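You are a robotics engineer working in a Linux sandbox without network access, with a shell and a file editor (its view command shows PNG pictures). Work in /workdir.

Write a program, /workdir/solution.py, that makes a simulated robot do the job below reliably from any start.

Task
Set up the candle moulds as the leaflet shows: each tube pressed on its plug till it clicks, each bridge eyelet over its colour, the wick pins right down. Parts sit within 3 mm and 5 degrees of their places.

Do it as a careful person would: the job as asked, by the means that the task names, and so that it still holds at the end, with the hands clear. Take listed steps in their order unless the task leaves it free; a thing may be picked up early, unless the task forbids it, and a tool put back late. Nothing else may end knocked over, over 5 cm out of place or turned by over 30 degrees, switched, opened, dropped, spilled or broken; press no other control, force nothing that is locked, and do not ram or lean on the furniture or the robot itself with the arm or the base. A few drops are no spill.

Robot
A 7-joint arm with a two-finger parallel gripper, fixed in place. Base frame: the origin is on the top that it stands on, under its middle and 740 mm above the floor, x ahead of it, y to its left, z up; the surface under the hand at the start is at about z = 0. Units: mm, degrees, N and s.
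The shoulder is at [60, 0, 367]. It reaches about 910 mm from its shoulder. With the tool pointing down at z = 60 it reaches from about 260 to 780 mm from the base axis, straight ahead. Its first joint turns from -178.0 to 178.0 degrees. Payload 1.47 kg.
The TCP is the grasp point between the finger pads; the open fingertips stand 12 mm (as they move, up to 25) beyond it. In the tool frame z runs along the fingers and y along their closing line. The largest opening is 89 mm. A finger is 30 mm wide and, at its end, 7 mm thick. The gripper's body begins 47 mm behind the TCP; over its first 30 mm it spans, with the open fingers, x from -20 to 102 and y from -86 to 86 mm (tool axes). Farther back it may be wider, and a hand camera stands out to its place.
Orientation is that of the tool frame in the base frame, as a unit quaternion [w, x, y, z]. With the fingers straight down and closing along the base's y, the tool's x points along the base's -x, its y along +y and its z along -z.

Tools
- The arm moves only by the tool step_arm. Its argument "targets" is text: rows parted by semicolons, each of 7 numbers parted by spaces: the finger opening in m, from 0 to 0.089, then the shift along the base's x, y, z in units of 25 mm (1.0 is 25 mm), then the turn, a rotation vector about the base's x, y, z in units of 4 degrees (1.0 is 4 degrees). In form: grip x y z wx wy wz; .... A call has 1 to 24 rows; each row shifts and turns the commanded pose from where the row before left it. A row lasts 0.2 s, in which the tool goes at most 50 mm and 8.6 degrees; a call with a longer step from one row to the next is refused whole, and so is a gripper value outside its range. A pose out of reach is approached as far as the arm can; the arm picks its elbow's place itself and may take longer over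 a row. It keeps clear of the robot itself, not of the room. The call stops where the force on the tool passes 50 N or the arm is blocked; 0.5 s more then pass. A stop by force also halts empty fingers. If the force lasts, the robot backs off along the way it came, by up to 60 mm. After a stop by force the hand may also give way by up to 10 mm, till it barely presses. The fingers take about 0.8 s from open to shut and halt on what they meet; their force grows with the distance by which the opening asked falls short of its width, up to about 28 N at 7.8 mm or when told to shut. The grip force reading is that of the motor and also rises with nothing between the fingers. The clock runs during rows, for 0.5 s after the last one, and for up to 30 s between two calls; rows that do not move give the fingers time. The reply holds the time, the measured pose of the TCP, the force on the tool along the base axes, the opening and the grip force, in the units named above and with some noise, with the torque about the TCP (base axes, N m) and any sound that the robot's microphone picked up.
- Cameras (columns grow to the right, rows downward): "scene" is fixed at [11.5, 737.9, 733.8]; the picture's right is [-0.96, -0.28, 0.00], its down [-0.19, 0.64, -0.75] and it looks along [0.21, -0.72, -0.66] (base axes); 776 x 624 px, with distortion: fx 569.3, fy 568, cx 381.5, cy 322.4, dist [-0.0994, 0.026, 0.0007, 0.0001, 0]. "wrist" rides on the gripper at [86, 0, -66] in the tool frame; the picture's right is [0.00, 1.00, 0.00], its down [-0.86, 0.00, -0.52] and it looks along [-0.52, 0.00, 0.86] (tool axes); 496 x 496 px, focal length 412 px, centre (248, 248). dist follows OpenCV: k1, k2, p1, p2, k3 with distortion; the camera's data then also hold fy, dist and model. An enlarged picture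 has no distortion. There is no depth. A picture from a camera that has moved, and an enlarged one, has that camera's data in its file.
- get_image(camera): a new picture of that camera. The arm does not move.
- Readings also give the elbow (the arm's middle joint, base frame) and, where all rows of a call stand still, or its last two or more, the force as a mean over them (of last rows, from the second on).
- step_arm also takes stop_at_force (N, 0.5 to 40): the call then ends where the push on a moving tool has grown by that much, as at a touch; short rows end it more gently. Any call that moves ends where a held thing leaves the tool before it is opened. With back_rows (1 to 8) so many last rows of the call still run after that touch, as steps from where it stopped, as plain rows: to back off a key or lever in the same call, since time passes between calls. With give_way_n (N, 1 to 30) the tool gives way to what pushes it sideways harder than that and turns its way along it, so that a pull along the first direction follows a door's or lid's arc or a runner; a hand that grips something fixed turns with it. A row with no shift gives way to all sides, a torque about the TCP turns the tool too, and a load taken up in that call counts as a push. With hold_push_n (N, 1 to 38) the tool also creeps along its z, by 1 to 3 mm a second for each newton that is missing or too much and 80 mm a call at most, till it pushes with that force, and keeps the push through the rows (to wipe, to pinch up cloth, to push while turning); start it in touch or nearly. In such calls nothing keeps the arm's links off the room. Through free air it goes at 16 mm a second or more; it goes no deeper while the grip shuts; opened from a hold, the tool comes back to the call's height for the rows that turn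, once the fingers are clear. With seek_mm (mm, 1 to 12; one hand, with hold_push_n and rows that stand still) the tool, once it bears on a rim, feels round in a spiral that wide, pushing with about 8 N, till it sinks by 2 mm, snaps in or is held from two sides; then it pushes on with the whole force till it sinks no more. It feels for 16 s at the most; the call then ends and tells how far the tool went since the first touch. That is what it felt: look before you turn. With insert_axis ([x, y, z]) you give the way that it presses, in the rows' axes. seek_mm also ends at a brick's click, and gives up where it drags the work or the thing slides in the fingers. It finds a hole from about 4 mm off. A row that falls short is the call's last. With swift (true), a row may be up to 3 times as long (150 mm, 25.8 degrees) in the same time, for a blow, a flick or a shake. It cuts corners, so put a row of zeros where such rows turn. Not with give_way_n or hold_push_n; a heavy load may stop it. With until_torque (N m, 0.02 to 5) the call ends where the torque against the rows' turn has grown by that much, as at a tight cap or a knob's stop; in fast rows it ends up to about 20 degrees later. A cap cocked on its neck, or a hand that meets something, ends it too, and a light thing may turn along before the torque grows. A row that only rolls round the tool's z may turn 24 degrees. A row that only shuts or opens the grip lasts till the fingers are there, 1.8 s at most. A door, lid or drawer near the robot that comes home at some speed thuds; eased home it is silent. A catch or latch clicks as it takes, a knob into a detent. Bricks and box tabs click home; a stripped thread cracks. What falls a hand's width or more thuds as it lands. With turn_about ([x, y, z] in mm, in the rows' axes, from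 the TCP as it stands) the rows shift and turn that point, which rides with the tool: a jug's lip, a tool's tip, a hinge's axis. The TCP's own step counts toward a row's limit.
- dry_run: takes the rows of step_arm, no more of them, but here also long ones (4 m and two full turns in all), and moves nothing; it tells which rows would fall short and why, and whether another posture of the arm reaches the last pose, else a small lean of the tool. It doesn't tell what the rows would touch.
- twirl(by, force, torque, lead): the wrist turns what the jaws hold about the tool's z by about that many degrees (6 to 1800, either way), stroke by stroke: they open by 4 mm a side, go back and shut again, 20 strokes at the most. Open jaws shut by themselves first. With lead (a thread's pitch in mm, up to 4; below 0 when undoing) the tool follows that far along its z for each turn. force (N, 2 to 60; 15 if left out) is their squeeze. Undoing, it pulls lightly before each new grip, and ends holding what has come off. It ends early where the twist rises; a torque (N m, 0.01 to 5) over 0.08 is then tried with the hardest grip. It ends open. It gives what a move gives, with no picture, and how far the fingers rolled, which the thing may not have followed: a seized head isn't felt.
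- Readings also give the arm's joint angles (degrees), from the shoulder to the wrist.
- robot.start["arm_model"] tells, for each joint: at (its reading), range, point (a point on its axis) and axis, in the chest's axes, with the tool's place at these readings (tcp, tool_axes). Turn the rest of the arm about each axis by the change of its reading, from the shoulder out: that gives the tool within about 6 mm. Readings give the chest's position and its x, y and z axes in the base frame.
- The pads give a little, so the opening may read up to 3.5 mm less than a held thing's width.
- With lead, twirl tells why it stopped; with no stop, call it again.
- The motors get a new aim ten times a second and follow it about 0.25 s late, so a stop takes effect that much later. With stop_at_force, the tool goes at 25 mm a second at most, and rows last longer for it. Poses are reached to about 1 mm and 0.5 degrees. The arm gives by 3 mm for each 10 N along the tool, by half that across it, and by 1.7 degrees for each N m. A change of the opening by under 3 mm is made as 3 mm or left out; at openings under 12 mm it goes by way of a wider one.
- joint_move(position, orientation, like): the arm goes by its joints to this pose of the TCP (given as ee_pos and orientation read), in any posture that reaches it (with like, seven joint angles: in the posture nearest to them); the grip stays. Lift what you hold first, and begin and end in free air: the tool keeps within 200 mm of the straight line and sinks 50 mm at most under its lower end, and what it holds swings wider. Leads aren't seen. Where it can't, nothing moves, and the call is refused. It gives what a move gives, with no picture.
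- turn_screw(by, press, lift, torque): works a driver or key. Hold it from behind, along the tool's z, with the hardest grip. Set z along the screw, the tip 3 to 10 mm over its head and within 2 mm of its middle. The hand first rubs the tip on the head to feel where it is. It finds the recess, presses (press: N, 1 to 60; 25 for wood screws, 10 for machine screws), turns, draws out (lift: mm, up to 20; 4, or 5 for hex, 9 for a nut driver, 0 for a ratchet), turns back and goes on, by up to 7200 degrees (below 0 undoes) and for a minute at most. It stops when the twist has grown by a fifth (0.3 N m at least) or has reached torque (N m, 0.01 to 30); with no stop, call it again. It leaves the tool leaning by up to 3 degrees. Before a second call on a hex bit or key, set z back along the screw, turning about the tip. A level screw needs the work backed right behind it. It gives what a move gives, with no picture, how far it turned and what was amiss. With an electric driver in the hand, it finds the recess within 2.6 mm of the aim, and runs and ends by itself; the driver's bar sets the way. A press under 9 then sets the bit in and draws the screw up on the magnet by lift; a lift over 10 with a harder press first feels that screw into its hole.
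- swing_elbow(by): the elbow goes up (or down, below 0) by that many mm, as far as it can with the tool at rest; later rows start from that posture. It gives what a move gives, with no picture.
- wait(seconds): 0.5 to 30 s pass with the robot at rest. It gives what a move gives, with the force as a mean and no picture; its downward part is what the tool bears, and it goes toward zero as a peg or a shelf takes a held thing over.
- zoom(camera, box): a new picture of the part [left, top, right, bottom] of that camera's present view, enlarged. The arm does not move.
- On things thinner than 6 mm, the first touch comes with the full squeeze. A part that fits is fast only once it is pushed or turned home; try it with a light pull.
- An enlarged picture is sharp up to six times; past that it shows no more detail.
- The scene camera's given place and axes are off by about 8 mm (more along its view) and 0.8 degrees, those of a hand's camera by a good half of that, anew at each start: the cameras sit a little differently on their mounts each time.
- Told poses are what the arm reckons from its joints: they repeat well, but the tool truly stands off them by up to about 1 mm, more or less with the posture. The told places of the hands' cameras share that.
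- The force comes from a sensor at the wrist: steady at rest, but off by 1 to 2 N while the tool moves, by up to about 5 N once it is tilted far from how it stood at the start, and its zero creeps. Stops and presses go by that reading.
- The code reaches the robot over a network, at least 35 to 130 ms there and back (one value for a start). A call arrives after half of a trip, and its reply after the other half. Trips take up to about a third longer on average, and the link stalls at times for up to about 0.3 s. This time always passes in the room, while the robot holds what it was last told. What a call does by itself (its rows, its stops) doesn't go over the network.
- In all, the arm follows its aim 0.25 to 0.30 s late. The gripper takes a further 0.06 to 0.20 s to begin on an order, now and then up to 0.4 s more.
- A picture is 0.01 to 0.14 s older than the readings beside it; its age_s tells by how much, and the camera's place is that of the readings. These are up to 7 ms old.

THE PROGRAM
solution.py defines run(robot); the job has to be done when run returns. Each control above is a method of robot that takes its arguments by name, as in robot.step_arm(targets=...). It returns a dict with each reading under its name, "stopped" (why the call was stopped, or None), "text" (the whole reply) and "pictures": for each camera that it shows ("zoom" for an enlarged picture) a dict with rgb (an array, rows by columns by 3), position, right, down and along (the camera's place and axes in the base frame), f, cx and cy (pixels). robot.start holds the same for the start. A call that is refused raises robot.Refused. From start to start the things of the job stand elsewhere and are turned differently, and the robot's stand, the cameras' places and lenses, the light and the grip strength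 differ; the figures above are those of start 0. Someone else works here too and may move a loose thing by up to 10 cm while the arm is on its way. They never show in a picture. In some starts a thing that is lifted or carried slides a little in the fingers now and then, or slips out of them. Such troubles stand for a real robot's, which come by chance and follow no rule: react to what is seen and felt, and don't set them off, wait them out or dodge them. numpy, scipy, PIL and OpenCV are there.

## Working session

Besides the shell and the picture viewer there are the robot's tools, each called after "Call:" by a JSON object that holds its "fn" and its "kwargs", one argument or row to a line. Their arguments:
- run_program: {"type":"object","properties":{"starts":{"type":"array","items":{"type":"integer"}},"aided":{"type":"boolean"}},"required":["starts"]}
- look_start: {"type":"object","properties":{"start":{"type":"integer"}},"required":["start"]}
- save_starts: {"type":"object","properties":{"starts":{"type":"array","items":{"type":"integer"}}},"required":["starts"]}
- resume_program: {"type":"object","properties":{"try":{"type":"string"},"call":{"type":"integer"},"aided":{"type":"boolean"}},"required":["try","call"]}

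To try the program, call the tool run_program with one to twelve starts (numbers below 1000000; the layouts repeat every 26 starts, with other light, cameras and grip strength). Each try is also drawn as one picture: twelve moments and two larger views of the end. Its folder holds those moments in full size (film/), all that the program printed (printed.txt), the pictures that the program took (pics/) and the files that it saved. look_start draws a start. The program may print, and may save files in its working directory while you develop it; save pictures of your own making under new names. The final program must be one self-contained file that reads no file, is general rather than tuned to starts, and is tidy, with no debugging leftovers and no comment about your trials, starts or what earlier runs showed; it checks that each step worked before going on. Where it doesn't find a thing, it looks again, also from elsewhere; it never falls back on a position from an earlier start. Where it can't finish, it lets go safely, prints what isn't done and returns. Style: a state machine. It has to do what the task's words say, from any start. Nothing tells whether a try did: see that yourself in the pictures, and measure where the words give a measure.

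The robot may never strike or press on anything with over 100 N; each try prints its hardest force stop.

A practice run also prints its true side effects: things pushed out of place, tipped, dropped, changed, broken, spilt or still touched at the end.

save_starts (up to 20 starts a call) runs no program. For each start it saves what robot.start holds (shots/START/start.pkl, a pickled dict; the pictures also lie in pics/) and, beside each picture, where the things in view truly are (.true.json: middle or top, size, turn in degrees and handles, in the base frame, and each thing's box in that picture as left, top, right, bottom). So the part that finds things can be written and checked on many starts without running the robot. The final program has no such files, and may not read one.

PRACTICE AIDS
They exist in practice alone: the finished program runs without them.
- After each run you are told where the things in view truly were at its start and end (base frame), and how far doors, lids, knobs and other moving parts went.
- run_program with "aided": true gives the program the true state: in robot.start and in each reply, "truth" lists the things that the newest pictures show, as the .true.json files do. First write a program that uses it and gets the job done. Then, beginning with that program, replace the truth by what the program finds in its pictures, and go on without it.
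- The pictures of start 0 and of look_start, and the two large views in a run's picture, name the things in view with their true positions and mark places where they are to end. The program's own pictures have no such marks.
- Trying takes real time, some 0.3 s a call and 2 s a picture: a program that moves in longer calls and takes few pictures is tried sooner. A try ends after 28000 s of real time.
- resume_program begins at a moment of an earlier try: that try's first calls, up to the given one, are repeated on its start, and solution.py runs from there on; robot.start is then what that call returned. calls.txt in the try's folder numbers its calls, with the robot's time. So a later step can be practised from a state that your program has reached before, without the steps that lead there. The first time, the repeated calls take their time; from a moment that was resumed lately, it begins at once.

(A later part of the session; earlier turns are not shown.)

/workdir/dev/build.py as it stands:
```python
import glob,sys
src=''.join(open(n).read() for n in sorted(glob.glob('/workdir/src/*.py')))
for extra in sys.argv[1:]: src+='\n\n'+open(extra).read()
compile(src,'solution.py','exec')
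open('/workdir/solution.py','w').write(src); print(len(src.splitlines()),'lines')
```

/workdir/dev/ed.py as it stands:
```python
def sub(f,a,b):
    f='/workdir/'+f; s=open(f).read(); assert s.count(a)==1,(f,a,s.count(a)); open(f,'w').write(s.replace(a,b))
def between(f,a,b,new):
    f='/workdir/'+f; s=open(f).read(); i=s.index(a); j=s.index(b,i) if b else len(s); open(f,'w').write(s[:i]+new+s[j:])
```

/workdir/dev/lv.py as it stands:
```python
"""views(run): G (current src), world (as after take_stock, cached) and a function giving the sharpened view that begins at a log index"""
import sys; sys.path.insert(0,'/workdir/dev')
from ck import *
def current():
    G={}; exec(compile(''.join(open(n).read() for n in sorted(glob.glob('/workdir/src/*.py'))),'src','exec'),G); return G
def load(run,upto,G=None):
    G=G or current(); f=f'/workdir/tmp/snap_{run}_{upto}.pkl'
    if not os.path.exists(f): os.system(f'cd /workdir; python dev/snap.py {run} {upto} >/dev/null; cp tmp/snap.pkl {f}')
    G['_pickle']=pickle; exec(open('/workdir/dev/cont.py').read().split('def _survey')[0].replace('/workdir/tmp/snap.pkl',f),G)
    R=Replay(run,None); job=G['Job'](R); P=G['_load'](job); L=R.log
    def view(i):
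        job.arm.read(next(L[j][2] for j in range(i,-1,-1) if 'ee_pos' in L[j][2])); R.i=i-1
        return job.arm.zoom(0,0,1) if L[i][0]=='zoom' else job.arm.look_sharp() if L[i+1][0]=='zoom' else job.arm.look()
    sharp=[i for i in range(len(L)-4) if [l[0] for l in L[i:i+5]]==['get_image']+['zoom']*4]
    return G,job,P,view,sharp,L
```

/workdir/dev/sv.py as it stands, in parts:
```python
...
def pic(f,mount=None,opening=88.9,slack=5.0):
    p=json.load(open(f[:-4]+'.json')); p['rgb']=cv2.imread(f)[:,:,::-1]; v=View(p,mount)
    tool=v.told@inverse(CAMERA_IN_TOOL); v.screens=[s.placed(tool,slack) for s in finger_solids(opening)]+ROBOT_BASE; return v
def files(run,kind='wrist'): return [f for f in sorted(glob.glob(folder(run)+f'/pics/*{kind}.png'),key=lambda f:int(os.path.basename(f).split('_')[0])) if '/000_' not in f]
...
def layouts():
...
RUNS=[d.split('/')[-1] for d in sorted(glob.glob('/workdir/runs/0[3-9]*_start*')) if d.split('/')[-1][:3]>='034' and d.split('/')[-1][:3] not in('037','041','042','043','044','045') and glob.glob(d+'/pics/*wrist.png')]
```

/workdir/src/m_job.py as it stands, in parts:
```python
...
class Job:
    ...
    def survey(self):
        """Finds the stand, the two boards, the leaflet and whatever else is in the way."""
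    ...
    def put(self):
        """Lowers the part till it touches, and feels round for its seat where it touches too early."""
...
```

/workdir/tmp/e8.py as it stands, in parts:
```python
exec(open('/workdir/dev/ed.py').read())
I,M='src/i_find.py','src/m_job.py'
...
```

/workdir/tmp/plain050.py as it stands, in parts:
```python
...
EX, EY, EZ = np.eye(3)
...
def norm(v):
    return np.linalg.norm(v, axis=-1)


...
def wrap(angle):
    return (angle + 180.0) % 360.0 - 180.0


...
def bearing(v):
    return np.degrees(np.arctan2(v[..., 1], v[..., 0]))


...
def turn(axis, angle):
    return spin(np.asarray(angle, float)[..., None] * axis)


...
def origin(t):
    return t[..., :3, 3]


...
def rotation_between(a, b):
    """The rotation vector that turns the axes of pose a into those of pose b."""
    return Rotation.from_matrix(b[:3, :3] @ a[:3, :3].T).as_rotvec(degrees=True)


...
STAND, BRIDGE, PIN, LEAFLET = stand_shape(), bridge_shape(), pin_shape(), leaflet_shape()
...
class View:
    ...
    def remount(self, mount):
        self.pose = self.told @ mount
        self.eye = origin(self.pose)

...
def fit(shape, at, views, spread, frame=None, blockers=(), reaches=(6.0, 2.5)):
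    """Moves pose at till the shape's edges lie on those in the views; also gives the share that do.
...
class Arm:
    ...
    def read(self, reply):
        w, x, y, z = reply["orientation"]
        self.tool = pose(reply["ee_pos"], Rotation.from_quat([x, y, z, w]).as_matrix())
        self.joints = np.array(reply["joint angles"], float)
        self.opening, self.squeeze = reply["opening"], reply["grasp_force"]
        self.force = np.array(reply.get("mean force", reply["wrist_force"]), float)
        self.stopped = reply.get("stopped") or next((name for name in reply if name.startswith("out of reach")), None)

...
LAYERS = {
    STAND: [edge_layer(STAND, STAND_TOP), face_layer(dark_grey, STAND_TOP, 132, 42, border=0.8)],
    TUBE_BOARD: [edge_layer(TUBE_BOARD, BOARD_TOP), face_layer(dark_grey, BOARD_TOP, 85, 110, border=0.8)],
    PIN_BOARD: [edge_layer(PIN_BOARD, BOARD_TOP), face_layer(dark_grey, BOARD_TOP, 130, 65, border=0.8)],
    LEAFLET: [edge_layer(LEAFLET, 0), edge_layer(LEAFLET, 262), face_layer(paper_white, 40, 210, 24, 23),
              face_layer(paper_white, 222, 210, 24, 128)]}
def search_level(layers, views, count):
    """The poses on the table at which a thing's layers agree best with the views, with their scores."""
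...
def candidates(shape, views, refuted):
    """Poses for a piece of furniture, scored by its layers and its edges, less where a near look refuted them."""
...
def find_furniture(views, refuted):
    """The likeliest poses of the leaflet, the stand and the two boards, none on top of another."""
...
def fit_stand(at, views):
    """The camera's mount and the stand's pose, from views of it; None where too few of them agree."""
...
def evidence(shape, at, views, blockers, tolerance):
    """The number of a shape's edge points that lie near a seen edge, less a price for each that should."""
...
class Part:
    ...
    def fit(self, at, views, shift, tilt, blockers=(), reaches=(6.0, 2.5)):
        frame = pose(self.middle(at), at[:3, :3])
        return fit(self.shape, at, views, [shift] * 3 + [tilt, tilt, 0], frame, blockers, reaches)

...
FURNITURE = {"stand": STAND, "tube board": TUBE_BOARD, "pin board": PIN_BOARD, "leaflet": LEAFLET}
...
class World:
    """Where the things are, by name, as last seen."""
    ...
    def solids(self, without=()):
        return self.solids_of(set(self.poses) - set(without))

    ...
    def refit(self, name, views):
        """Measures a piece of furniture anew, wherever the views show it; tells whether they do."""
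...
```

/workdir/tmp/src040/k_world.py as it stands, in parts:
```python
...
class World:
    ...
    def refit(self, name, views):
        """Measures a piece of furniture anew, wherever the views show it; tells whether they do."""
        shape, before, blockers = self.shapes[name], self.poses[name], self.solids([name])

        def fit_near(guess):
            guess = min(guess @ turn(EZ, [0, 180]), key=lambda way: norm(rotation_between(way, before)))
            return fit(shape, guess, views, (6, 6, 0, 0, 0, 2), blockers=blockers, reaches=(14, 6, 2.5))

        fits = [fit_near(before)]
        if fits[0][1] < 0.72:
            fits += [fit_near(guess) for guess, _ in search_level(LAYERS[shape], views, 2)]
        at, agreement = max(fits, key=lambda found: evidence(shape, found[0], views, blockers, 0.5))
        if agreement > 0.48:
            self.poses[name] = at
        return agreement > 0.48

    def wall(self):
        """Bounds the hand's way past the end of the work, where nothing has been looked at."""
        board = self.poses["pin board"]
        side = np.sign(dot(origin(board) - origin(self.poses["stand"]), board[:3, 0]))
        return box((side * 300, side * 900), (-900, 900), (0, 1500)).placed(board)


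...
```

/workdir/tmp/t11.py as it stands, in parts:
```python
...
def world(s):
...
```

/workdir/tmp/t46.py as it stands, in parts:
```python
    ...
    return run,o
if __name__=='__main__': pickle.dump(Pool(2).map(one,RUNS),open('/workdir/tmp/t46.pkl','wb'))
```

```bash
cd /workdir && cat > tmp/lf.py <<'E'
import sys; sys.path.insert(0,'dev')
from sv import *
run='050_start1013'
views=survey(run)
f=find_furniture(views,[])
W=World()
for n,s in FURNITURE.items(): W.put(n,s,f[s])
cal=[pic(x) for x in files(run)[5:9]]
mount,W.poses['stand']=fit_stand(W.poses['stand'],cal)
print(np.round(origin(mount),1),np.round(rotation_between(np.eye(4),mount),2))
for v in views: v.remount(mount)
shape,before,blockers=LEAFLET,W.poses['leaflet'],W.solids(['leaflet'])
def fit_near(guess):
    guess = min(guess @ turn(EZ, [0, 180]), key=lambda way: norm(rotation_between(way, before)))
    return fit(shape, guess, views, (6, 6, 0, 0, 0, 2), blockers=blockers, reaches=(14, 6, 2.5))
fits=[fit_near(before)]+[fit_near(g) for g,_ in search_level(LAYERS[shape],views,2)]
for at,a in fits: print(np.round(origin(at),1),round(float(bearing(at[:3,0])),1),round(a,2),evidence(shape,at,views,blockers,0.5))
W.refit('leaflet',views); at=W.poses['leaflet']; print('->',np.round(origin(at),1),bearing(at[:3,0]))
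E
python tmp/lf.py 2>&1 | head -20; sed -n 260,360p src/m_job.py; grep -n "refit" src/*.py
```

```text
[1.5 2.8 0.4] [ 0.13  0.17 -0.06]
[455.1 239.3  -0. ] -89.7 0.67 -23.986023867935643
[455.1 239.3  -0. ] -89.7 0.67 -23.986023867935643
[658.6 230.6   0. ] -89.9 0.55 5.426283099180062
-> [658.6 230.6   0. ] -89.93282136664372
    def find_pins(self, views):
        """Looks into the holders, with the pin board either way round."""
        def in_holders(board):
            holders = [solid.placed(board) for solid in PIN_BOARD.solids]
            found = {pin: pin.confirm(board @ pose((x, y, BOARD_TOP)), views, 1.5, 2, holders)
                     for pin, (x, y) in zip(self.pins.values(), HOLDERS)}
            return board, {pin: at for pin, at in found.items() if at is not None}

        boards = self.world.poses["pin board"] @ turn(EZ, [0, 180])
        self.world.poses["pin board"], found = max(map(in_holders, boards), key=lambda way: len(way[1]))
        for pin, at in found.items():
            self.note(pin, at)

    def hiding_places(self, part):
        """Where a part was last seen, then wherever a view from high up hints at it, then round about."""
        board = origin(self.world.poses["tube board" if isinstance(part, (Plug, Tube)) else "pin board"])
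        start = self.last_seen.get(part, board)
        yield start
        hints = [place for _ in self.look_round() for place in part.hints(self.arm.look_sharp(), self.world)]
        hints.sort(key=lambda place: min(norm(place - start), norm(place - board) + 150))
        yield from spread_out(hints, 70)[:2 + 2 * self.searches[part]]
        if self.searches[part] > 1 or not hints:
            yield from start + 170 * heading(np.arange(0, 360, 72) + 25 * self.searches[part])

    def search(self):
        """Looks for a part that is not where it should be, and takes in what else has changed there."""
        part, world = self.part, self.world
        self.searches[part] += 1
        self.withdraw()
        self.arm.set_grip(WIDE_OPEN)
        for place in self.hiding_places(part):
            views = self.tour(patch(pose(place * [1, 1, 0]), 100, 100, 25), (360, 360, 360))
            for name in ("tube board", "pin board"):
                if well_shown(origin(world.poses[name]), views):
                    world.refit(name, views)
            for other in self.loose():
                if well_shown(self.last_seen[other], views):
                    world.put(other.name, other.shape, other.confirm(world.poses[other.name], views, 2.5, 3,
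                                                                     world.solids([other.name])))
            self.find(self.missing(), views)
            if part.name in world.poses:
                break
        return self.choose

    def inspect(self):
        """Looks the stand over, and takes up again whatever on it is not as it was left."""
        world, before = self.world, self.world.poses["stand"]
        if self.held is None:
            self.set_fingers(WIDE_OPEN)
        views = self.tour(patch(before, 125, 30, 70), (320, 320, 320))
        if not world.refit("stand", views):
            raise Trouble("the stand was not found")
        for part in self.done:
            world.poses[part.name] = world.poses["stand"] @ inverse(before) @ world.poses[part.name]
        self.doubted.clear()
        for part in [part for part in self.parts[::-1] if part in self.done]:
            if isinstance(part, Plug) and self.is_covered(part):
                continue
            at = part.confirm(world.poses[part.name], views, 1.5, 2, world.solids([part.name]))
            if at is not None:
                self.note(part, at)
            if at is None or not self.is_home(part):
                self.doubted.add(part)
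                if self.held is None and not self.is_covered(part):
                    self.done.remove(part)
                    world.put(part.name, part.shape, at)
        self.inspected = True
        if self.held is None:
            return self.choose
        self.goals = shifted(self.home(self.part), np.outer(self.part.drops, EZ))
        return self.carry

    # ------------------------------------------------------------ states: moving a part

    def choose(self):
        """Takes up the easiest part of the first step that is not done."""
        self.target = None
        step = next((step for step in self.steps if not self.done.issuperset(step)), None)
        if step is None:
            return None if self.inspected else self.inspect
        at_hand = [part for part in step if part in self.loose()]
        for part in self.missing():
            if self.searches[part] < (MOST_SEARCHES if part in step and not at_hand else 1):
                self.part = part
                return self.search
        for part in at_hand:
            if self.is_home(part):
                self.part = part
                return self.finish_part
        for tube in self.tubes.values():
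            if tube in self.loose() and tube not in self.set_aside and tube.may_roll_off(
                    self.world.poses[tube.name], self.world.poses["tube board"]):
                plan = self.plan_aside(tube)
                if np.isfinite(plan.cost):
                    return self.begin(plan)
        return self.choose_way(at_hand) if at_hand else None

    def choose_way(self, parts):
        """Plans to take a part straight home, or by way of a place where it can be taken better."""
        direct = min(map(self.plan_home, parts), key=lambda plan: plan.cost - 10 * (plan.part == self.part))
        if direct.cost > DETOUR_COST + 10 and (direct.part not in self.set_aside or np.isinf(direct.cost)):
src/k_world.py:49:    def refit(self, name, views):
src/m_job.py:233:                self.world.refit("leaflet", self.overviews)
src/m_job.py:245:        self.world.refit("pin board", views)
src/m_job.py:251:        self.world.refit("tube board", views)
src/m_job.py:294:                    world.refit(name, views)
src/m_job.py:310:        if not world.refit("stand", views):
```

```bash
cd /workdir && cat src/f_vision.py
```

```text
# ---------------------------------------------------------------- pictures

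CAMERA_IN_TOOL = pose((86.3, 0, -66.5), np.array([[0, -0.856, -0.517], [1, 0, 0], [0, -0.517, 0.856]]))


def finger_solids(opening):
    """What the fingers hide, in the tool frame."""
    face, tip = opening / 2, finger_reach(opening)
    return [box((-17, 17), (side * (face - 0.7), side * (face + thick)), (tip + low, tip + high))
            for side in (-1, 1) for thick, low, high in ((8.5, -14, 0.8), (15, -42, -10), (45, -75, -36))]


class View:
    """A picture with the camera that took it; mount is the correction of the camera's told pose."""

    def __init__(self, picture, mount=None, screens=()):
        self.rgb = np.asarray(picture["rgb"])[..., :3].astype(np.float32)
        axes = np.stack([picture["right"], picture["down"], picture["along"]], -1)
        self.told = pose(picture["position"], Rotation.from_matrix(axes).as_matrix())
        self.f, self.middle = picture["f"], np.array([picture["cx"], picture["cy"]]) - 0.5
        self.size = np.array(self.rgb.shape[1::-1])
        self.screens = list(screens)
        self.cache = {}
        self.remount(np.eye(4) if mount is None else mount)

    def remount(self, mount):
        self.pose = self.told @ mount
        self.eye = origin(self.pose)

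    def depth(self, points):
        return (points - self.eye) @ z_axis(self.pose)

    def project(self, points):
        p = (points - self.eye) @ self.pose[:3, :3]
        return self.middle + self.f * p[..., :2] / np.maximum(p[..., 2:], 1e-3)

    def rays(self, pixels):
        slopes = (np.asarray(pixels, float) - self.middle) / self.f
        return slopes @ self.pose[:3, :2].T + z_axis(self.pose)

    def at_height(self, pixels, z):
        rays = self.rays(pixels)
        return self.eye + rays * ((z - self.eye[2]) / np.minimum(rays[..., 2], -1e-3))[..., None]

    def shows(self, points, blockers=(), border=2):
        pixels = self.project(points)
        inside = ((pixels > border) & (pixels < self.size - 1 - border)).all(-1)
        inside[inside] = ~hidden(self.screens + list(blockers), self.eye, points[inside])
        return inside

    def tones(self, blur):
        """The picture's log brightness and two log colour ratios, blurred."""
        blur = 0.8 * 1.4 ** round(np.log(blur / 0.8) / np.log(1.4))
        if blur not in self.cache:
            r, g, b = np.moveaxis(np.log(cv2.GaussianBlur(self.rgb, (0, 0), blur) + 8), -1, 0)
            self.cache[blur] = np.dstack([(r + g + b) / 3, r - g, b - g])
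        return self.cache[blur]

    def sharpened(self, tiles):
        """The view at twice the size, pieced together from enlarged pictures that overlap."""
        out = copy.copy(self)
        out.f, out.middle, out.size, out.cache = 2 * self.f, 2 * self.middle + 0.5, 2 * self.size, {}
        whole = cv2.resize(self.rgb, None, fx=2, fy=2, interpolation=cv2.INTER_CUBIC)
        total, weights = 1e-6 * whole, 1e-6
        for tile in tiles:
            scale = out.f / tile.f
            placing = np.column_stack([scale * np.eye(2), out.middle - scale * tile.middle])
            inset = np.minimum(*(np.minimum(i, i[::-1, ::-1]) for i in np.indices(tile.rgb.shape[:2]))) + 0.5
            weight = cv2.warpAffine(inset.clip(0, 40).astype(np.float32), placing, tuple(out.size))[..., None]
            rgb = cv2.warpAffine(tile.rgb, placing, tuple(out.size), flags=cv2.INTER_CUBIC,
                                 borderMode=cv2.BORDER_REPLICATE)
            gain = (weight * whole).sum((0, 1)) / (weight * rgb).sum((0, 1)).clip(1)
            total, weights = total + weight * gain * rgb, weights + weight
        out.rgb = (total / weights).clip(0, 255).astype(np.float32)
        return out


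def sample(image, pixels):
    rows = np.asarray(pixels, np.float32).reshape(-1, 2)
    count, width = len(rows), 1024
    rows = np.vstack([rows, np.zeros((width - count % width, 2), np.float32)]).reshape(-1, width, 2)
    values = cv2.remap(image, np.clip(rows, -9, 9999), None, cv2.INTER_LINEAR, borderMode=cv2.BORDER_REPLICATE)
    return values.reshape(-1, *image.shape[2:])[:count].reshape(pixels.shape[:-1] + image.shape[2:])


# ---------------------------------------------------------------- fitting a shape's edges to pictures

HALF_SCAN = 16


class Scan:
    """How strong the picture's edges are along short lines across a shape's expected edges."""

    def __init__(self, view, shape, at, reach, blockers):
        points, tangents = shape.edges(apply(inverse(at), view.eye))
        shown = view.shows(apply(at, points), blockers, border=6)
        self.view, self.own = view, points[shown]
        self.points = apply(at, self.own)
        self.count = len(self.points)
        if self.count == 0:
            return
        self.pixels = view.project(self.points)
        tangents = unit(view.project(self.points + 0.1 * tangents[shown] @ at[:3, :3].T) - self.pixels)
        self.normals = tangents[:, ::-1] * [-1, 1]
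        self.per_mm = view.f / np.median(view.depth(self.points))
        self.step = max(0.6, reach * self.per_mm / HALF_SCAN)
        across = np.arange(-HALF_SCAN - 1, HALF_SCAN + 2)[:, None, None] * self.step * self.normals[:, None, None]
        beside = np.linspace(-1, 1, 5)[:, None] * max(2.0, 0.6 * self.per_mm) * tangents[:, None, None]
        tones = sample(view.tones(max(0.8, 0.6 * self.step)), self.pixels[:, None, None] + across + beside).mean(2)
        slope = (tones[:, 2:] - tones[:, :-2]) * [1, 0.8, 0.6]
        self.strength = norm(slope)
        self.noise = 0.012 + 1.5 * np.percentile(self.strength, 35)

    def support(self, width):
        """For each place on each line, how well an edge there agrees with the picture."""
        s = self.strength
        peaks = (s >= ndimage.maximum_filter1d(s, 3, axis=1)) * s ** 2 / (s ** 2 + (1.5 * self.noise) ** 2)
        peaks *= 0.6 + 0.4 * s / s.max(1, keepdims=True).clip(1e-6)
        peaks[:, [0, -1]] = 0
        places = np.arange(s.shape[1])
        spread = np.exp(-0.5 * ((places[:, None] - places) / width) ** 2)
        support = (peaks[:, :, None] * spread).max(1)
        support[:, [0, -1]] = support.mean(1, keepdims=True) * 0.5
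        return support

    def nearest(self, width):
        """The offset (pixels) of the best edge near the middle of each line, and how far it is trusted."""
        s = self.strength
        inner, before, after = s[:, 1:-1], s[:, :-2], s[:, 2:]
        offsets = np.arange(1 - HALF_SCAN, HALF_SCAN) + np.clip(
            0.5 * (after - before) / np.maximum(2 * inner - before - after, 1e-9), -0.5, 0.5)
        offsets = offsets * self.step
        trust = ((inner >= before) & (inner > after)) * inner ** 2 / (inner ** 2 + (1.5 * self.noise) ** 2)
        best = (trust * np.sqrt(inner) * np.exp(-0.5 * (offsets / width) ** 2)).argmax(1)
        rows = np.arange(self.count)
        return offsets[rows, best], trust[rows, best]

    def slopes(self, frame):
        """Pixels across each edge for a shift (mm) and a turn (degrees) of the shape in a frame's axes."""
        view = self.view
        across = self.normals @ view.pose[:3, :2].T * view.f
        across -= dot(self.normals, self.pixels - view.middle)[:, None] * z_axis(view.pose)
        across /= view.depth(self.points)[:, None]
        levers = np.radians(np.cross(self.points - origin(frame), across))
        return np.hstack([across @ frame[:3, :3], levers @ frame[:3, :3]])


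def nudge(frame, change):
    """The motion that a shift and a turn in a frame's axes amount to."""
    shift, rotation = change.reshape(2, 3) @ frame[:3, :3].T
    return pose(origin(frame) + shift) @ spin(rotation) @ pose(-origin(frame))


def search_edges(scans, frame, spread):
    """The change within about spread that lays the most expected edges on seen ones."""
    random = np.random.default_rng(0)
    slopes = [scan.slopes(frame) / scan.step for scan in scans]

    def scores(changes, supports):
        total = 0
        for slope, support in zip(slopes, supports):
            places = np.clip(changes @ slope.T + HALF_SCAN + 0.5, 0, 2 * HALF_SCAN).astype(int)
            total = total + support[np.arange(len(support)), places].sum(1)
        return total / sum(map(len, slopes)) - 0.004 * ((changes / spread) ** 2).sum(1)

    changes = np.vstack([np.zeros(6), random.normal(size=(2500, 6)) * spread * random.uniform(0.4, 1.2, (2500, 1))])
    for width, keep, jitter in ((2.2, 40, 0.25), (1.6, 20, 0.12), (1.1, 8, 0.06), (0.9, 1, 0.0)):
        best = changes[np.argsort(-scores(changes, [scan.support(width) for scan in scans]))[:keep]]
        changes = np.vstack([best, np.repeat(best, 800 // keep, 0) + random.normal(size=(800, 6)) * spread * jitter])
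    return best[0]


def edge_equations(scan, width):
    """Each edge point's offset from the seen edge (pixels), and its weight."""
    width = max(width * scan.per_mm, 1.0)
    offsets, trust = scan.nearest(width)
    return offsets, trust * np.exp(-0.5 * (offsets / width) ** 2) / (0.7 ** 2 + (0.12 * scan.per_mm) ** 2)


def agreeing(scan):
    """How many edge points lie on a seen edge, given that the camera may be a little off its place."""
    offsets, trust = scan.nearest(max(0.4 * scan.per_mm, 1.5))
    shifts = np.column_stack(grid(*[np.linspace(-0.6, 0.6, 5)] * 2)) * scan.per_mm
    near = np.abs(offsets - shifts @ scan.normals.T) < max(0.35 * scan.per_mm, 1.2)
    return (near & (trust > 0.3)).sum(1).max()


def fit(shape, at, views, spread, frame=None, blockers=(), reaches=(6.0, 2.5)):
    """Moves pose at till the shape's edges lie on those in the views; also gives the share that do.

    spread is how far it may be off: a shift and a turn along the axes of frame.
    """
    frame = pose(origin(at)) if frame is None else frame
    spread = np.maximum(np.array(spread, float), 1e-4)

    def scan_all(reach):
        scans = [Scan(view, shape, at, reach, blockers) for view in views]
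        return [scan for scan in scans if scan.count >= 5]

    total = np.zeros(6)
    for reach in reaches:
        scans = scan_all(reach)
        if scans:
            change = search_edges(scans, frame, spread * reach / reaches[0])
            motion = nudge(frame, change)
            at, frame, total = motion @ at, motion @ frame, total + change
    for width in (0.6, 0.45, 0.3, 0.3, 0.2, 0.2):
        scans = scan_all(1.2)
        if not scans:
            break
        slopes = np.vstack([scan.slopes(frame) for scan in scans])
        offsets, weights = np.hstack([edge_equations(scan, width) for scan in scans])
        normal = slopes.T @ (slopes * weights[:, None]) / 6 + np.diag(spread ** -2)
        change = np.linalg.solve(normal, slopes.T @ (offsets * weights) / 6 - total / spread ** 2)
        motion = nudge(frame, change)
        at, frame, total = motion @ at, motion @ frame, total + change
    return at, sum(map(agreeing, scans)) / (sum(scan.count for scan in scans) + 4)


def calibrate(shape, at, sightings):
    """The camera's mount and the pose of a shape that stands level on the table, and how much play they leave.

    sightings holds views from different places, each with the shape's pose as fitted to it alone.
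    """
    rows = []
    for view, seen in sightings:
        scan = Scan(view, shape, seen, 1.2, ())
        offsets, weights = edge_equations(scan, 0.2)
        rows.append((view, scan.own, scan.pixels + offsets[:, None] * scan.normals, scan.normals, np.sqrt(weights / 6)))
    spread = np.array([4, 4, 6, 0.6, 0.6, 0.6, 50, 50, 10] + [0.3, 0.3, 0.3, 0.04, 0.04, 0.04] * len(rows))

    def unpack(x):
        return nudge(np.eye(4), x[:6]), at @ flat(x[6], x[7], 0, x[8])

    def misses(x):
        mount, place = unpack(x)
        out = [x / spread]
        for (view, own, pixels, normals, weights), play in zip(rows, x[9:].reshape(-1, 6)):
            view.remount(mount @ nudge(np.eye(4), play))
            out.append(dot(view.project(apply(place, own)) - pixels, normals) * weights)
        return np.concatenate(out)

    x = np.zeros(len(spread))
    for _ in range(3):
        now = misses(x)
        slopes = np.stack([misses(x + 1e-3 * step) - now for step in np.eye(len(x))], -1) / 1e-3
        x -= np.linalg.lstsq(slopes, now, rcond=None)[0]
    return *unpack(x), np.abs(x[9:] / spread[9:]).max()
```

```bash
cd /workdir; grep -n -A8 "^def evidence" src/*.py; cat dev/mv.py; for r in 034 035 036 038 039 040 046 048; do python dev/mv.py $r 2>&1 | cut -c1-220 | head -12; done
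```

```text
src/j_parts.py:88:def evidence(shape, at, views, blockers, tolerance):
src/j_parts.py-89-    """The number of a shape's edge points that lie near a seen edge, less a price for each that should."""
src/j_parts.py-90-    total = 0.0
src/j_parts.py-91-    for view in views:
src/j_parts.py-92-        scan = Scan(view, shape, at, 4 * tolerance, blockers)
src/j_parts.py-93-        if scan.count:
src/j_parts.py-94-            total += (scan.support(tolerance * scan.per_mm / scan.step)[:, HALF_SCAN] - 0.35).sum()
src/j_parts.py-95-    return total
src/j_parts.py-96-
"""python dev/mv.py NNN : when the furniture moved"""
import sys,glob; sys.path.insert(0,'/workdir/dev')
from rp import *
for f in sorted(glob.glob(f'/workdir/runs/{sys.argv[1]}*/log.pkl')):
    run=f.split('/')[-2]; L=getlog(run); last={}; o=[]
    for i,(n,k,r) in enumerate(L):
        for t in r.get('truth',[]):
            nm=t['name']
            if nm not in('leaflet','pin board','tube board','candle mould stand'): continue
            c=tuple(map(int,t['centre']))
            if nm in last and c!=last[nm][1]: o.append(f'{nm} {last[nm][0]}->{i} {c}')
            last[nm]=(i,c)
    if o: print(run,*o[:6],sep=' | ')
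034_start23 | candle mould stand 389->390 (270, -94, 62)
036_start9 | pin board 545->546 (21, -248, 27)
038_start11 | pin board 635->636 (56, -212, 27)
038_start12 | candle mould stand 705->706 (315, -69, 62)
039_start19 | pin board 699->700 (56, -212, 27)
039_start20 | pin board 607->608 (56, -212, 27)
040_start68 | leaflet 473->474 (448, -235, 133) | leaflet 474->475 (447, -236, 133)
046_start94 | leaflet 512->513 (449, -235, 133) | leaflet 513->514 (448, -235, 133)
048_start1000 | pin board 576->577 (56, -212, 27)
048_start1003 | pin board 522->523 (56, -212, 27)
048_start1004 | leaflet 514->515 (448, -235, 133) | leaflet 515->516 (447, -235, 133)
```

```bash
cd /workdir && python - <<'E'
exec(open('dev/ed.py').read())
sub('k_world','''    def refit(self, name, views):
        """Measures a piece of furniture anew, wherever the views show it; tells whether they do."""
''','''    def refit(self, name, views, anywhere=True):
        """Measures a piece of furniture anew, near its place or anywhere in the views; tells whether they show it."""
''')
sub('k_world','''        if fits[0][1] < 0.72:
            fits += [fit_near(guess) for guess, _ in search_level(LAYERS[shape], views, 2)]
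''','''        if anywhere and fits[0][1] < 0.72:
            others = [fit_near(guess) for guess, _ in search_level(LAYERS[shape], views, 2)]
            fits += [other for other in others if other[1] > fits[0][1]]
''')
sub('m_job','self.world.refit("leaflet", self.overviews)','self.world.refit("leaflet", self.overviews, anywhere=False)')
E
cat dev/ed.py | head -20; sed -n 49,66p src/k_world.py; nproc; free -g | head -2
cat > tmp/lf2.py <<'E'
import os; os.environ['OMP_NUM_THREADS']='1'; os.environ['OPENBLAS_NUM_THREADS']='1'
import sys; sys.path.insert(0,'dev')
from sv import *
from multiprocessing import Pool
D=layouts()
def err(a,b,sym=False):
    t=wrap(bearing(a[:3,0])-bearing(b[:3,0]))
    if sym: t=wrap(2*t)/2
    return f'{norm(origin(a)-origin(b)):4.1f}/{abs(t):.1f}'
def one(run):
  try:
    T=D[int(run.split('start')[1])%26]
    views=survey(run); f=find_furniture(views,[]); W=World()
    for n,s in FURNITURE.items(): W.put(n,s,f[s])
    c=sorted((s for _,s in candidates(LEAFLET,views,[])),reverse=True)
    o=f'{run:14s} margin {c[0]-c[1]:.2f} before {err(f[LEAFLET],T["leaflet"])}'
    r=fit_stand(W.poses['stand'],[pic(x) for x in files(run)[5:9]])
    if r is None: return o+' nocal'
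    mount,W.poses['stand']=r
    for v in views: v.remount(mount)
    ok=W.refit('leaflet',views,anywhere=False)
    return o+f' after {err(W.poses["leaflet"],T["leaflet"])} {ok}'
  except Exception as e: return f'{run} EXC {e!r}'
if __name__=='__main__':
    with Pool(4) as p:
        for s in p.imap(one,RUNS): print(s,flush=True)
E
timeout 560 python tmp/lf2.py > tmp/lf2.txt 2>&1; cut -c1-90 tmp/lf2.txt | head -70
```

```text
def sub(f,a,b):
    f='/workdir/'+f; s=open(f).read(); assert s.count(a)==1,(f,a,s.count(a)); open(f,'w').write(s.replace(a,b))
def between(f,a,b,new):
    f='/workdir/'+f; s=open(f).read(); i=s.index(a); j=s.index(b,i) if b else len(s); open(f,'w').write(s[:i]+new+s[j:])
    def refit(self, name, views):
        """Measures a piece of furniture anew, wherever the views show it; tells whether they do."""
        shape, before, blockers = self.shapes[name], self.poses[name], self.solids([name])

        def fit_near(guess):
            guess = min(guess @ turn(EZ, [0, 180]), key=lambda way: norm(rotation_between(way, before)))
            return fit(shape, guess, views, (6, 6, 0, 0, 0, 2), blockers=blockers, reaches=(14, 6, 2.5))

        fits = [fit_near(before)]
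        if fits[0][1] < 0.72:
            fits += [fit_near(guess) for guess, _ in search_level(LAYERS[shape], views, 2)]
        at, agreement = max(fits, key=lambda found: evidence(shape, found[0], views, blockers, 0.5))
        if agreement > 0.48:
            self.poses[name] = at
        return agreement > 0.48

    def wall(self):
        """Bounds the hand's way past the end of the work, where nothing has been looked at."""
2
               total        used        free      shared  buff/cache   available
Mem:               3           0           3           0           0           3
034_start13 EXC TypeError("World.refit() got an unexpected keyword argument 'anywhere'")
034_start14 EXC TypeError("World.refit() got an unexpected keyword argument 'anywhere'")
034_start23 EXC TypeError("World.refit() got an unexpected keyword argument 'anywhere'")
034_start7 EXC TypeError("World.refit() got an unexpected keyword argument 'anywhere'")
035_start21 EXC TypeError("World.refit() got an unexpected keyword argument 'anywhere'")
035_start24 EXC TypeError("World.refit() got an unexpected keyword argument 'anywhere'")
035_start25 EXC TypeError("World.refit() got an unexpected keyword argument 'anywhere'")
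035_start5 EXC TypeError("World.refit() got an unexpected keyword argument 'anywhere'")
035_start8 EXC TypeError("World.refit() got an unexpected keyword argument 'anywhere'")
036_start0 EXC TypeError("World.refit() got an unexpected keyword argument 'anywhere'")
036_start22 EXC TypeError("World.refit() got an unexpected keyword argument 'anywhere'")
036_start4 EXC TypeError("World.refit() got an unexpected keyword argument 'anywhere'")
036_start6 EXC TypeError("World.refit() got an unexpected keyword argument 'anywhere'")
036_start9 EXC TypeError("World.refit() got an unexpected keyword argument 'anywhere'")
038_start10 EXC TypeError("World.refit() got an unexpected keyword argument 'anywhere'")
038_start11 EXC TypeError("World.refit() got an unexpected keyword argument 'anywhere'")
038_start12 EXC TypeError("World.refit() got an unexpected keyword argument 'anywhere'")
038_start15 EXC TypeError("World.refit() got an unexpected keyword argument 'anywhere'")
038_start30 EXC TypeError("World.refit() got an unexpected keyword argument 'anywhere'")
039_start17 EXC TypeError("World.refit() got an unexpected keyword argument 'anywhere'")
039_start18 EXC TypeError("World.refit() got an unexpected keyword argument 'anywhere'")
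039_start19 EXC TypeError("World.refit() got an unexpected keyword argument 'anywhere'")
039_start20 EXC TypeError("World.refit() got an unexpected keyword argument 'anywhere'")
039_start31 EXC TypeError("World.refit() got an unexpected keyword argument 'anywhere'")
040_start53 EXC TypeError("World.refit() got an unexpected keyword argument 'anywhere'")
040_start54 EXC TypeError("World.refit() got an unexpected keyword argument 'anywhere'")
040_start55 EXC TypeError("World.refit() got an unexpected keyword argument 'anywhere'")
040_start68 EXC TypeError("World.refit() got an unexpected keyword argument 'anywhere'")
040_start74 EXC TypeError("World.refit() got an unexpected keyword argument 'anywhere'")
046_start103 EXC TypeError("World.refit() got an unexpected keyword argument 'anywhere'")
046_start81 EXC TypeError("World.refit() got an unexpected keyword argument 'anywhere'")
046_start82 EXC TypeError("World.refit() got an unexpected keyword argument 'anywhere'")
046_start94 EXC TypeError("World.refit() got an unexpected keyword argument 'anywhere'")
046_start99 EXC TypeError("World.refit() got an unexpected keyword argument 'anywhere'")
047_start1000 EXC TypeError("World.refit() got an unexpected keyword argument 'anywhere'")
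047_start1001 EXC TypeError("World.refit() got an unexpected keyword argument 'anywhere'")
047_start1002 EXC TypeError("World.refit() got an unexpected keyword argument 'anywhere'")
047_start1003 EXC TypeError("World.refit() got an unexpected keyword argument 'anywhere'")
047_start1004 EXC TypeError("World.refit() got an unexpected keyword argument 'anywhere'")
048_start1000 EXC TypeError("World.refit() got an unexpected keyword argument 'anywhere'")
048_start1002 EXC TypeError("World.refit() got an unexpected keyword argument 'anywhere'")
048_start1003 EXC TypeError("World.refit() got an unexpected keyword argument 'anywhere'")
048_start1004 EXC TypeError("World.refit() got an unexpected keyword argument 'anywhere'")
049_start1005 EXC TypeError("World.refit() got an unexpected keyword argument 'anywhere'")
049_start1006 EXC TypeError("World.refit() got an unexpected keyword argument 'anywhere'")
049_start1007 EXC TypeError("World.refit() got an unexpected keyword argument 'anywhere'")
049_start1008 EXC TypeError("World.refit() got an unexpected keyword argument 'anywhere'")
049_start1009 EXC TypeError("World.refit() got an unexpected keyword argument 'anywhere'")
050_start1010 EXC TypeError("World.refit() got an unexpected keyword argument 'anywhere'")
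050_start1011 EXC TypeError("World.refit() got an unexpected keyword argument 'anywhere'")
050_start1012 EXC TypeError("World.refit() got an unexpected keyword argument 'anywhere'")
050_start1013 EXC TypeError("World.refit() got an unexpected keyword argument 'anywhere'")
050_start1014 EXC TypeError("World.refit() got an unexpected keyword argument 'anywhere'")Traceback (most recent call last):
  File "<stdin>", line 2, in <module>
  File "<string>", line 2, in sub
FileNotFoundError: [Errno 2] No such file or directory: '/workdir/k_world'
```

```bash
cd /workdir && python - <<'E' || exit 1
exec(open('dev/ed.py').read())
sub('src/k_world.py','''    def refit(self, name, views):
        """Measures a piece of furniture anew, wherever the views show it; tells whether they do."""
''','''    def refit(self, name, views, anywhere=True):
        """Measures a piece of furniture anew, near its place or anywhere in the views; tells whether they show it."""
''')
sub('src/k_world.py','''        if fits[0][1] < 0.72:
            fits += [fit_near(guess) for guess, _ in search_level(LAYERS[shape], views, 2)]
''','''        if anywhere and fits[0][1] < 0.72:
            others = [fit_near(guess) for guess, _ in search_level(LAYERS[shape], views, 2)]
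            fits += [other for other in others if other[1] > fits[0][1]]
''')
sub('src/m_job.py','self.world.refit("leaflet", self.overviews)','self.world.refit("leaflet", self.overviews, anywhere=False)')
E
sed -i 's/Pool(4)/Pool(2)/' tmp/lf2.py; grep -n "def current" -A6 dev/*.py | head -12; timeout 570 python tmp/lf2.py > tmp/lf2.txt 2>&1; cut -c1-70 tmp/lf2.txt | head -70
```

```text
dev/lv.py:4:def current():
dev/lv.py-5-    G={}; exec(compile(''.join(open(n).read() for n in sorted(glob.glob('/workdir/src/*.py'))),'src','exec'),G); return G
dev/lv.py-6-def load(run,upto,G=None):
dev/lv.py-7-    G=G or current(); f=f'/workdir/tmp/snap_{run}_{upto}.pkl'
dev/lv.py-8-    if not os.path.exists(f): os.system(f'cd /workdir; python dev/snap.py {run} {upto} >/dev/null; cp tmp/snap.pkl {f}')
dev/lv.py-9-    G['_pickle']=pickle; exec(open('/workdir/dev/cont.py').read().split('def _survey')[0].replace('/workdir/tmp/snap.pkl',f),G)
dev/lv.py-10-    R=Replay(run,None); job=G['Job'](R); P=G['_load'](job); L=R.log
034_start13    margin 0.53 before 10.0/1.0 after  1.2/0.3 True
034_start14    margin 1.26 before  7.5/1.0 after  2.9/0.4 True
034_start23    margin 0.88 before  4.0/0.0 after  2.3/0.5 True
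034_start7     margin 0.56 before  4.5/1.0 after  2.3/0.2 True
035_start21    margin 0.57 before 11.5/0.5 after  1.4/0.5 True
035_start24    margin 1.07 before  7.6/0.5 after  0.8/0.5 True
035_start25    margin 0.64 before  3.4/0.0 after  2.4/0.1 True
035_start5     margin 1.23 before  5.6/0.5 after  2.0/0.2 True
035_start8     margin 0.64 before  5.2/0.0 after  2.6/0.4 True
036_start0     margin 1.02 before  4.5/1.5 after  1.7/0.0 True
036_start22    margin 0.68 before 11.0/0.5 after  1.8/0.4 True
036_start4     margin 0.75 before  6.2/0.5 after  1.3/0.2 True
036_start6     margin 1.02 before  6.4/1.0 after  0.9/0.4 True
036_start9     margin 0.85 before  6.3/0.5 after  1.4/0.4 True
038_start10    margin 0.67 before  3.0/0.0 after  0.5/0.1 True
038_start11    margin 0.55 before  7.1/0.0 after  0.7/0.3 True
038_start12    margin 0.80 before  8.0/0.0 after  0.9/0.3 True
038_start15    margin 0.79 before  8.0/0.0 after  1.8/0.1 True
038_start30    margin 0.66 before  7.6/0.5 after  1.5/0.1 True
039_start17    margin 0.85 before  1.1/0.0 after  1.2/0.1 True
039_start18    margin 1.21 before  6.8/0.0 after  1.3/0.2 True
039_start19    margin 0.83 before  5.2/0.0 after  0.6/0.3 True
039_start20    margin 0.74 before  0.7/1.5 after  1.8/0.7 True
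039_start31    margin 1.20 before  2.4/0.5 after  3.7/0.5 True
040_start53    margin 0.66 before  4.6/0.5 after  9.5/0.3 True
040_start54    margin 1.06 before  4.0/0.0 after  1.2/0.1 True
040_start55    margin 0.87 before  0.9/0.0 after  1.1/0.3 True
040_start68    margin 0.44 before 15.7/3.0 after 15.7/3.0 False
040_start74    margin 0.70 before 11.0/0.5 after  1.8/0.4 True
046_start103   margin 0.53 before  3.4/0.0 after  0.3/0.0 True
046_start81    margin 0.60 before  7.5/0.0 after  1.9/0.4 True
046_start82    margin 0.55 before  4.5/0.5 after  2.4/0.2 True
046_start94    margin 0.39 before 13.0/3.0 after 13.0/3.0 False
046_start99    margin 0.85 before  1.4/0.5 after  0.4/0.6 True
047_start1000  margin 0.87 before  6.3/0.0 after  1.0/0.3 True
047_start1001  margin 0.45 before  2.3/1.0 after  2.0/0.5 True
047_start1002  margin 1.17 before  2.3/1.0 after  3.8/0.5 True
047_start1003  margin 0.87 before  7.2/0.0 after  0.7/0.2 True
047_start1004  margin 0.83 before 10.7/0.5 after  1.7/0.3 True
048_start1000  margin 0.88 before  6.3/0.0 after  1.3/0.2 True
048_start1002  margin 1.18 before  2.3/1.0 after  4.2/0.5 True
048_start1003  margin 0.83 before 10.0/0.0 after  0.9/0.2 True
048_start1004  margin 0.84 before 10.7/0.5 after  1.6/0.3 True
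049_start1005  margin 0.72 before  5.0/0.0 after  0.5/0.0 True
049_start1006  margin 1.16 before 11.0/0.0 after  2.5/0.1 True
049_start1007  margin 0.70 before  2.8/0.0 after  1.0/0.2 True
049_start1008  margin 0.57 before  5.3/1.0 after  4.2/0.5 True
049_start1009  margin 0.82 before 11.5/0.5 after  1.2/0.6 True
050_start1010  margin 0.54 before  4.3/0.5 after  0.7/0.5 True
050_start1011  margin 0.78 before  7.8/0.0 after  3.4/0.6 True
050_start1012  margin 0.98 before 10.6/0.5 after  2.2/0.5 True
050_start1013  margin 0.69 before  3.4/0.0 after  2.5/0.3 True
050_start1014  margin 1.24 before  5.0/1.0 after  0.2/0.0 True
```

```bash
cd /workdir && python - <<'E' || exit 1
exec(open('dev/ed.py').read())
between('src/k_world.py','    def refit(','    def wall(','''    def refit(self, name, views, within=np.inf):
        """Measures a piece of furniture anew, within some way of its place; tells whether the views show it."""
        shape, before, blockers = self.shapes[name], self.poses[name], self.solids([name])

        def fit_near(guess):
            guess = min(guess @ turn(EZ, [0, 180]), key=lambda way: norm(rotation_between(way, before)))
            return fit(shape, guess, views, (6, 6, 0, 0, 0, 2), blockers=blockers, reaches=(14, 6, 2.5))

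        fits = [fit_near(before)]
        if fits[0][1] < 0.72:
            fits += [fit_near(guess) for guess, _ in search_level(LAYERS[shape], views, 2)
                     if norm(origin(guess) - origin(before)) < within]
        good = [at for at, agreement in fits if agreement >= max(0.48, fits[0][1])]
        if good:
            self.poses[name] = max(good, key=lambda at: evidence(shape, at, views, blockers, 0.5))
        return bool(good)

''')
sub('src/m_job.py','anywhere=False','within=40')
E
sed -i 's/anywhere=False/within=40/' tmp/lf2.py; timeout 575 python tmp/lf2.py > tmp/lf2.txt 2>&1; wc -l tmp/lf2.txt; awk '{split($7,a,"/"); if (a[1]>3 || $8!="True") print}' tmp/lf2.txt | cut -c1-70 | head -30
```

```text
53 tmp/lf2.txt
039_start31    margin 1.20 before  2.4/0.5 after  3.7/0.5 True
040_start53    margin 0.66 before  4.6/0.5 after  9.5/0.3 True
047_start1002  margin 1.17 before  2.3/1.0 after  3.8/0.5 True
048_start1002  margin 1.18 before  2.3/1.0 after  4.2/0.5 True
049_start1008  margin 0.57 before  5.3/1.0 after  4.2/0.5 True
050_start1011  margin 0.78 before  7.8/0.0 after  3.4/0.6 True
```

```bash
cd /workdir && python dev/lint.py | head && python dev/build.py | head -3 && cp solution.py tmp/plain051.py
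```

```text
2353 lines
```

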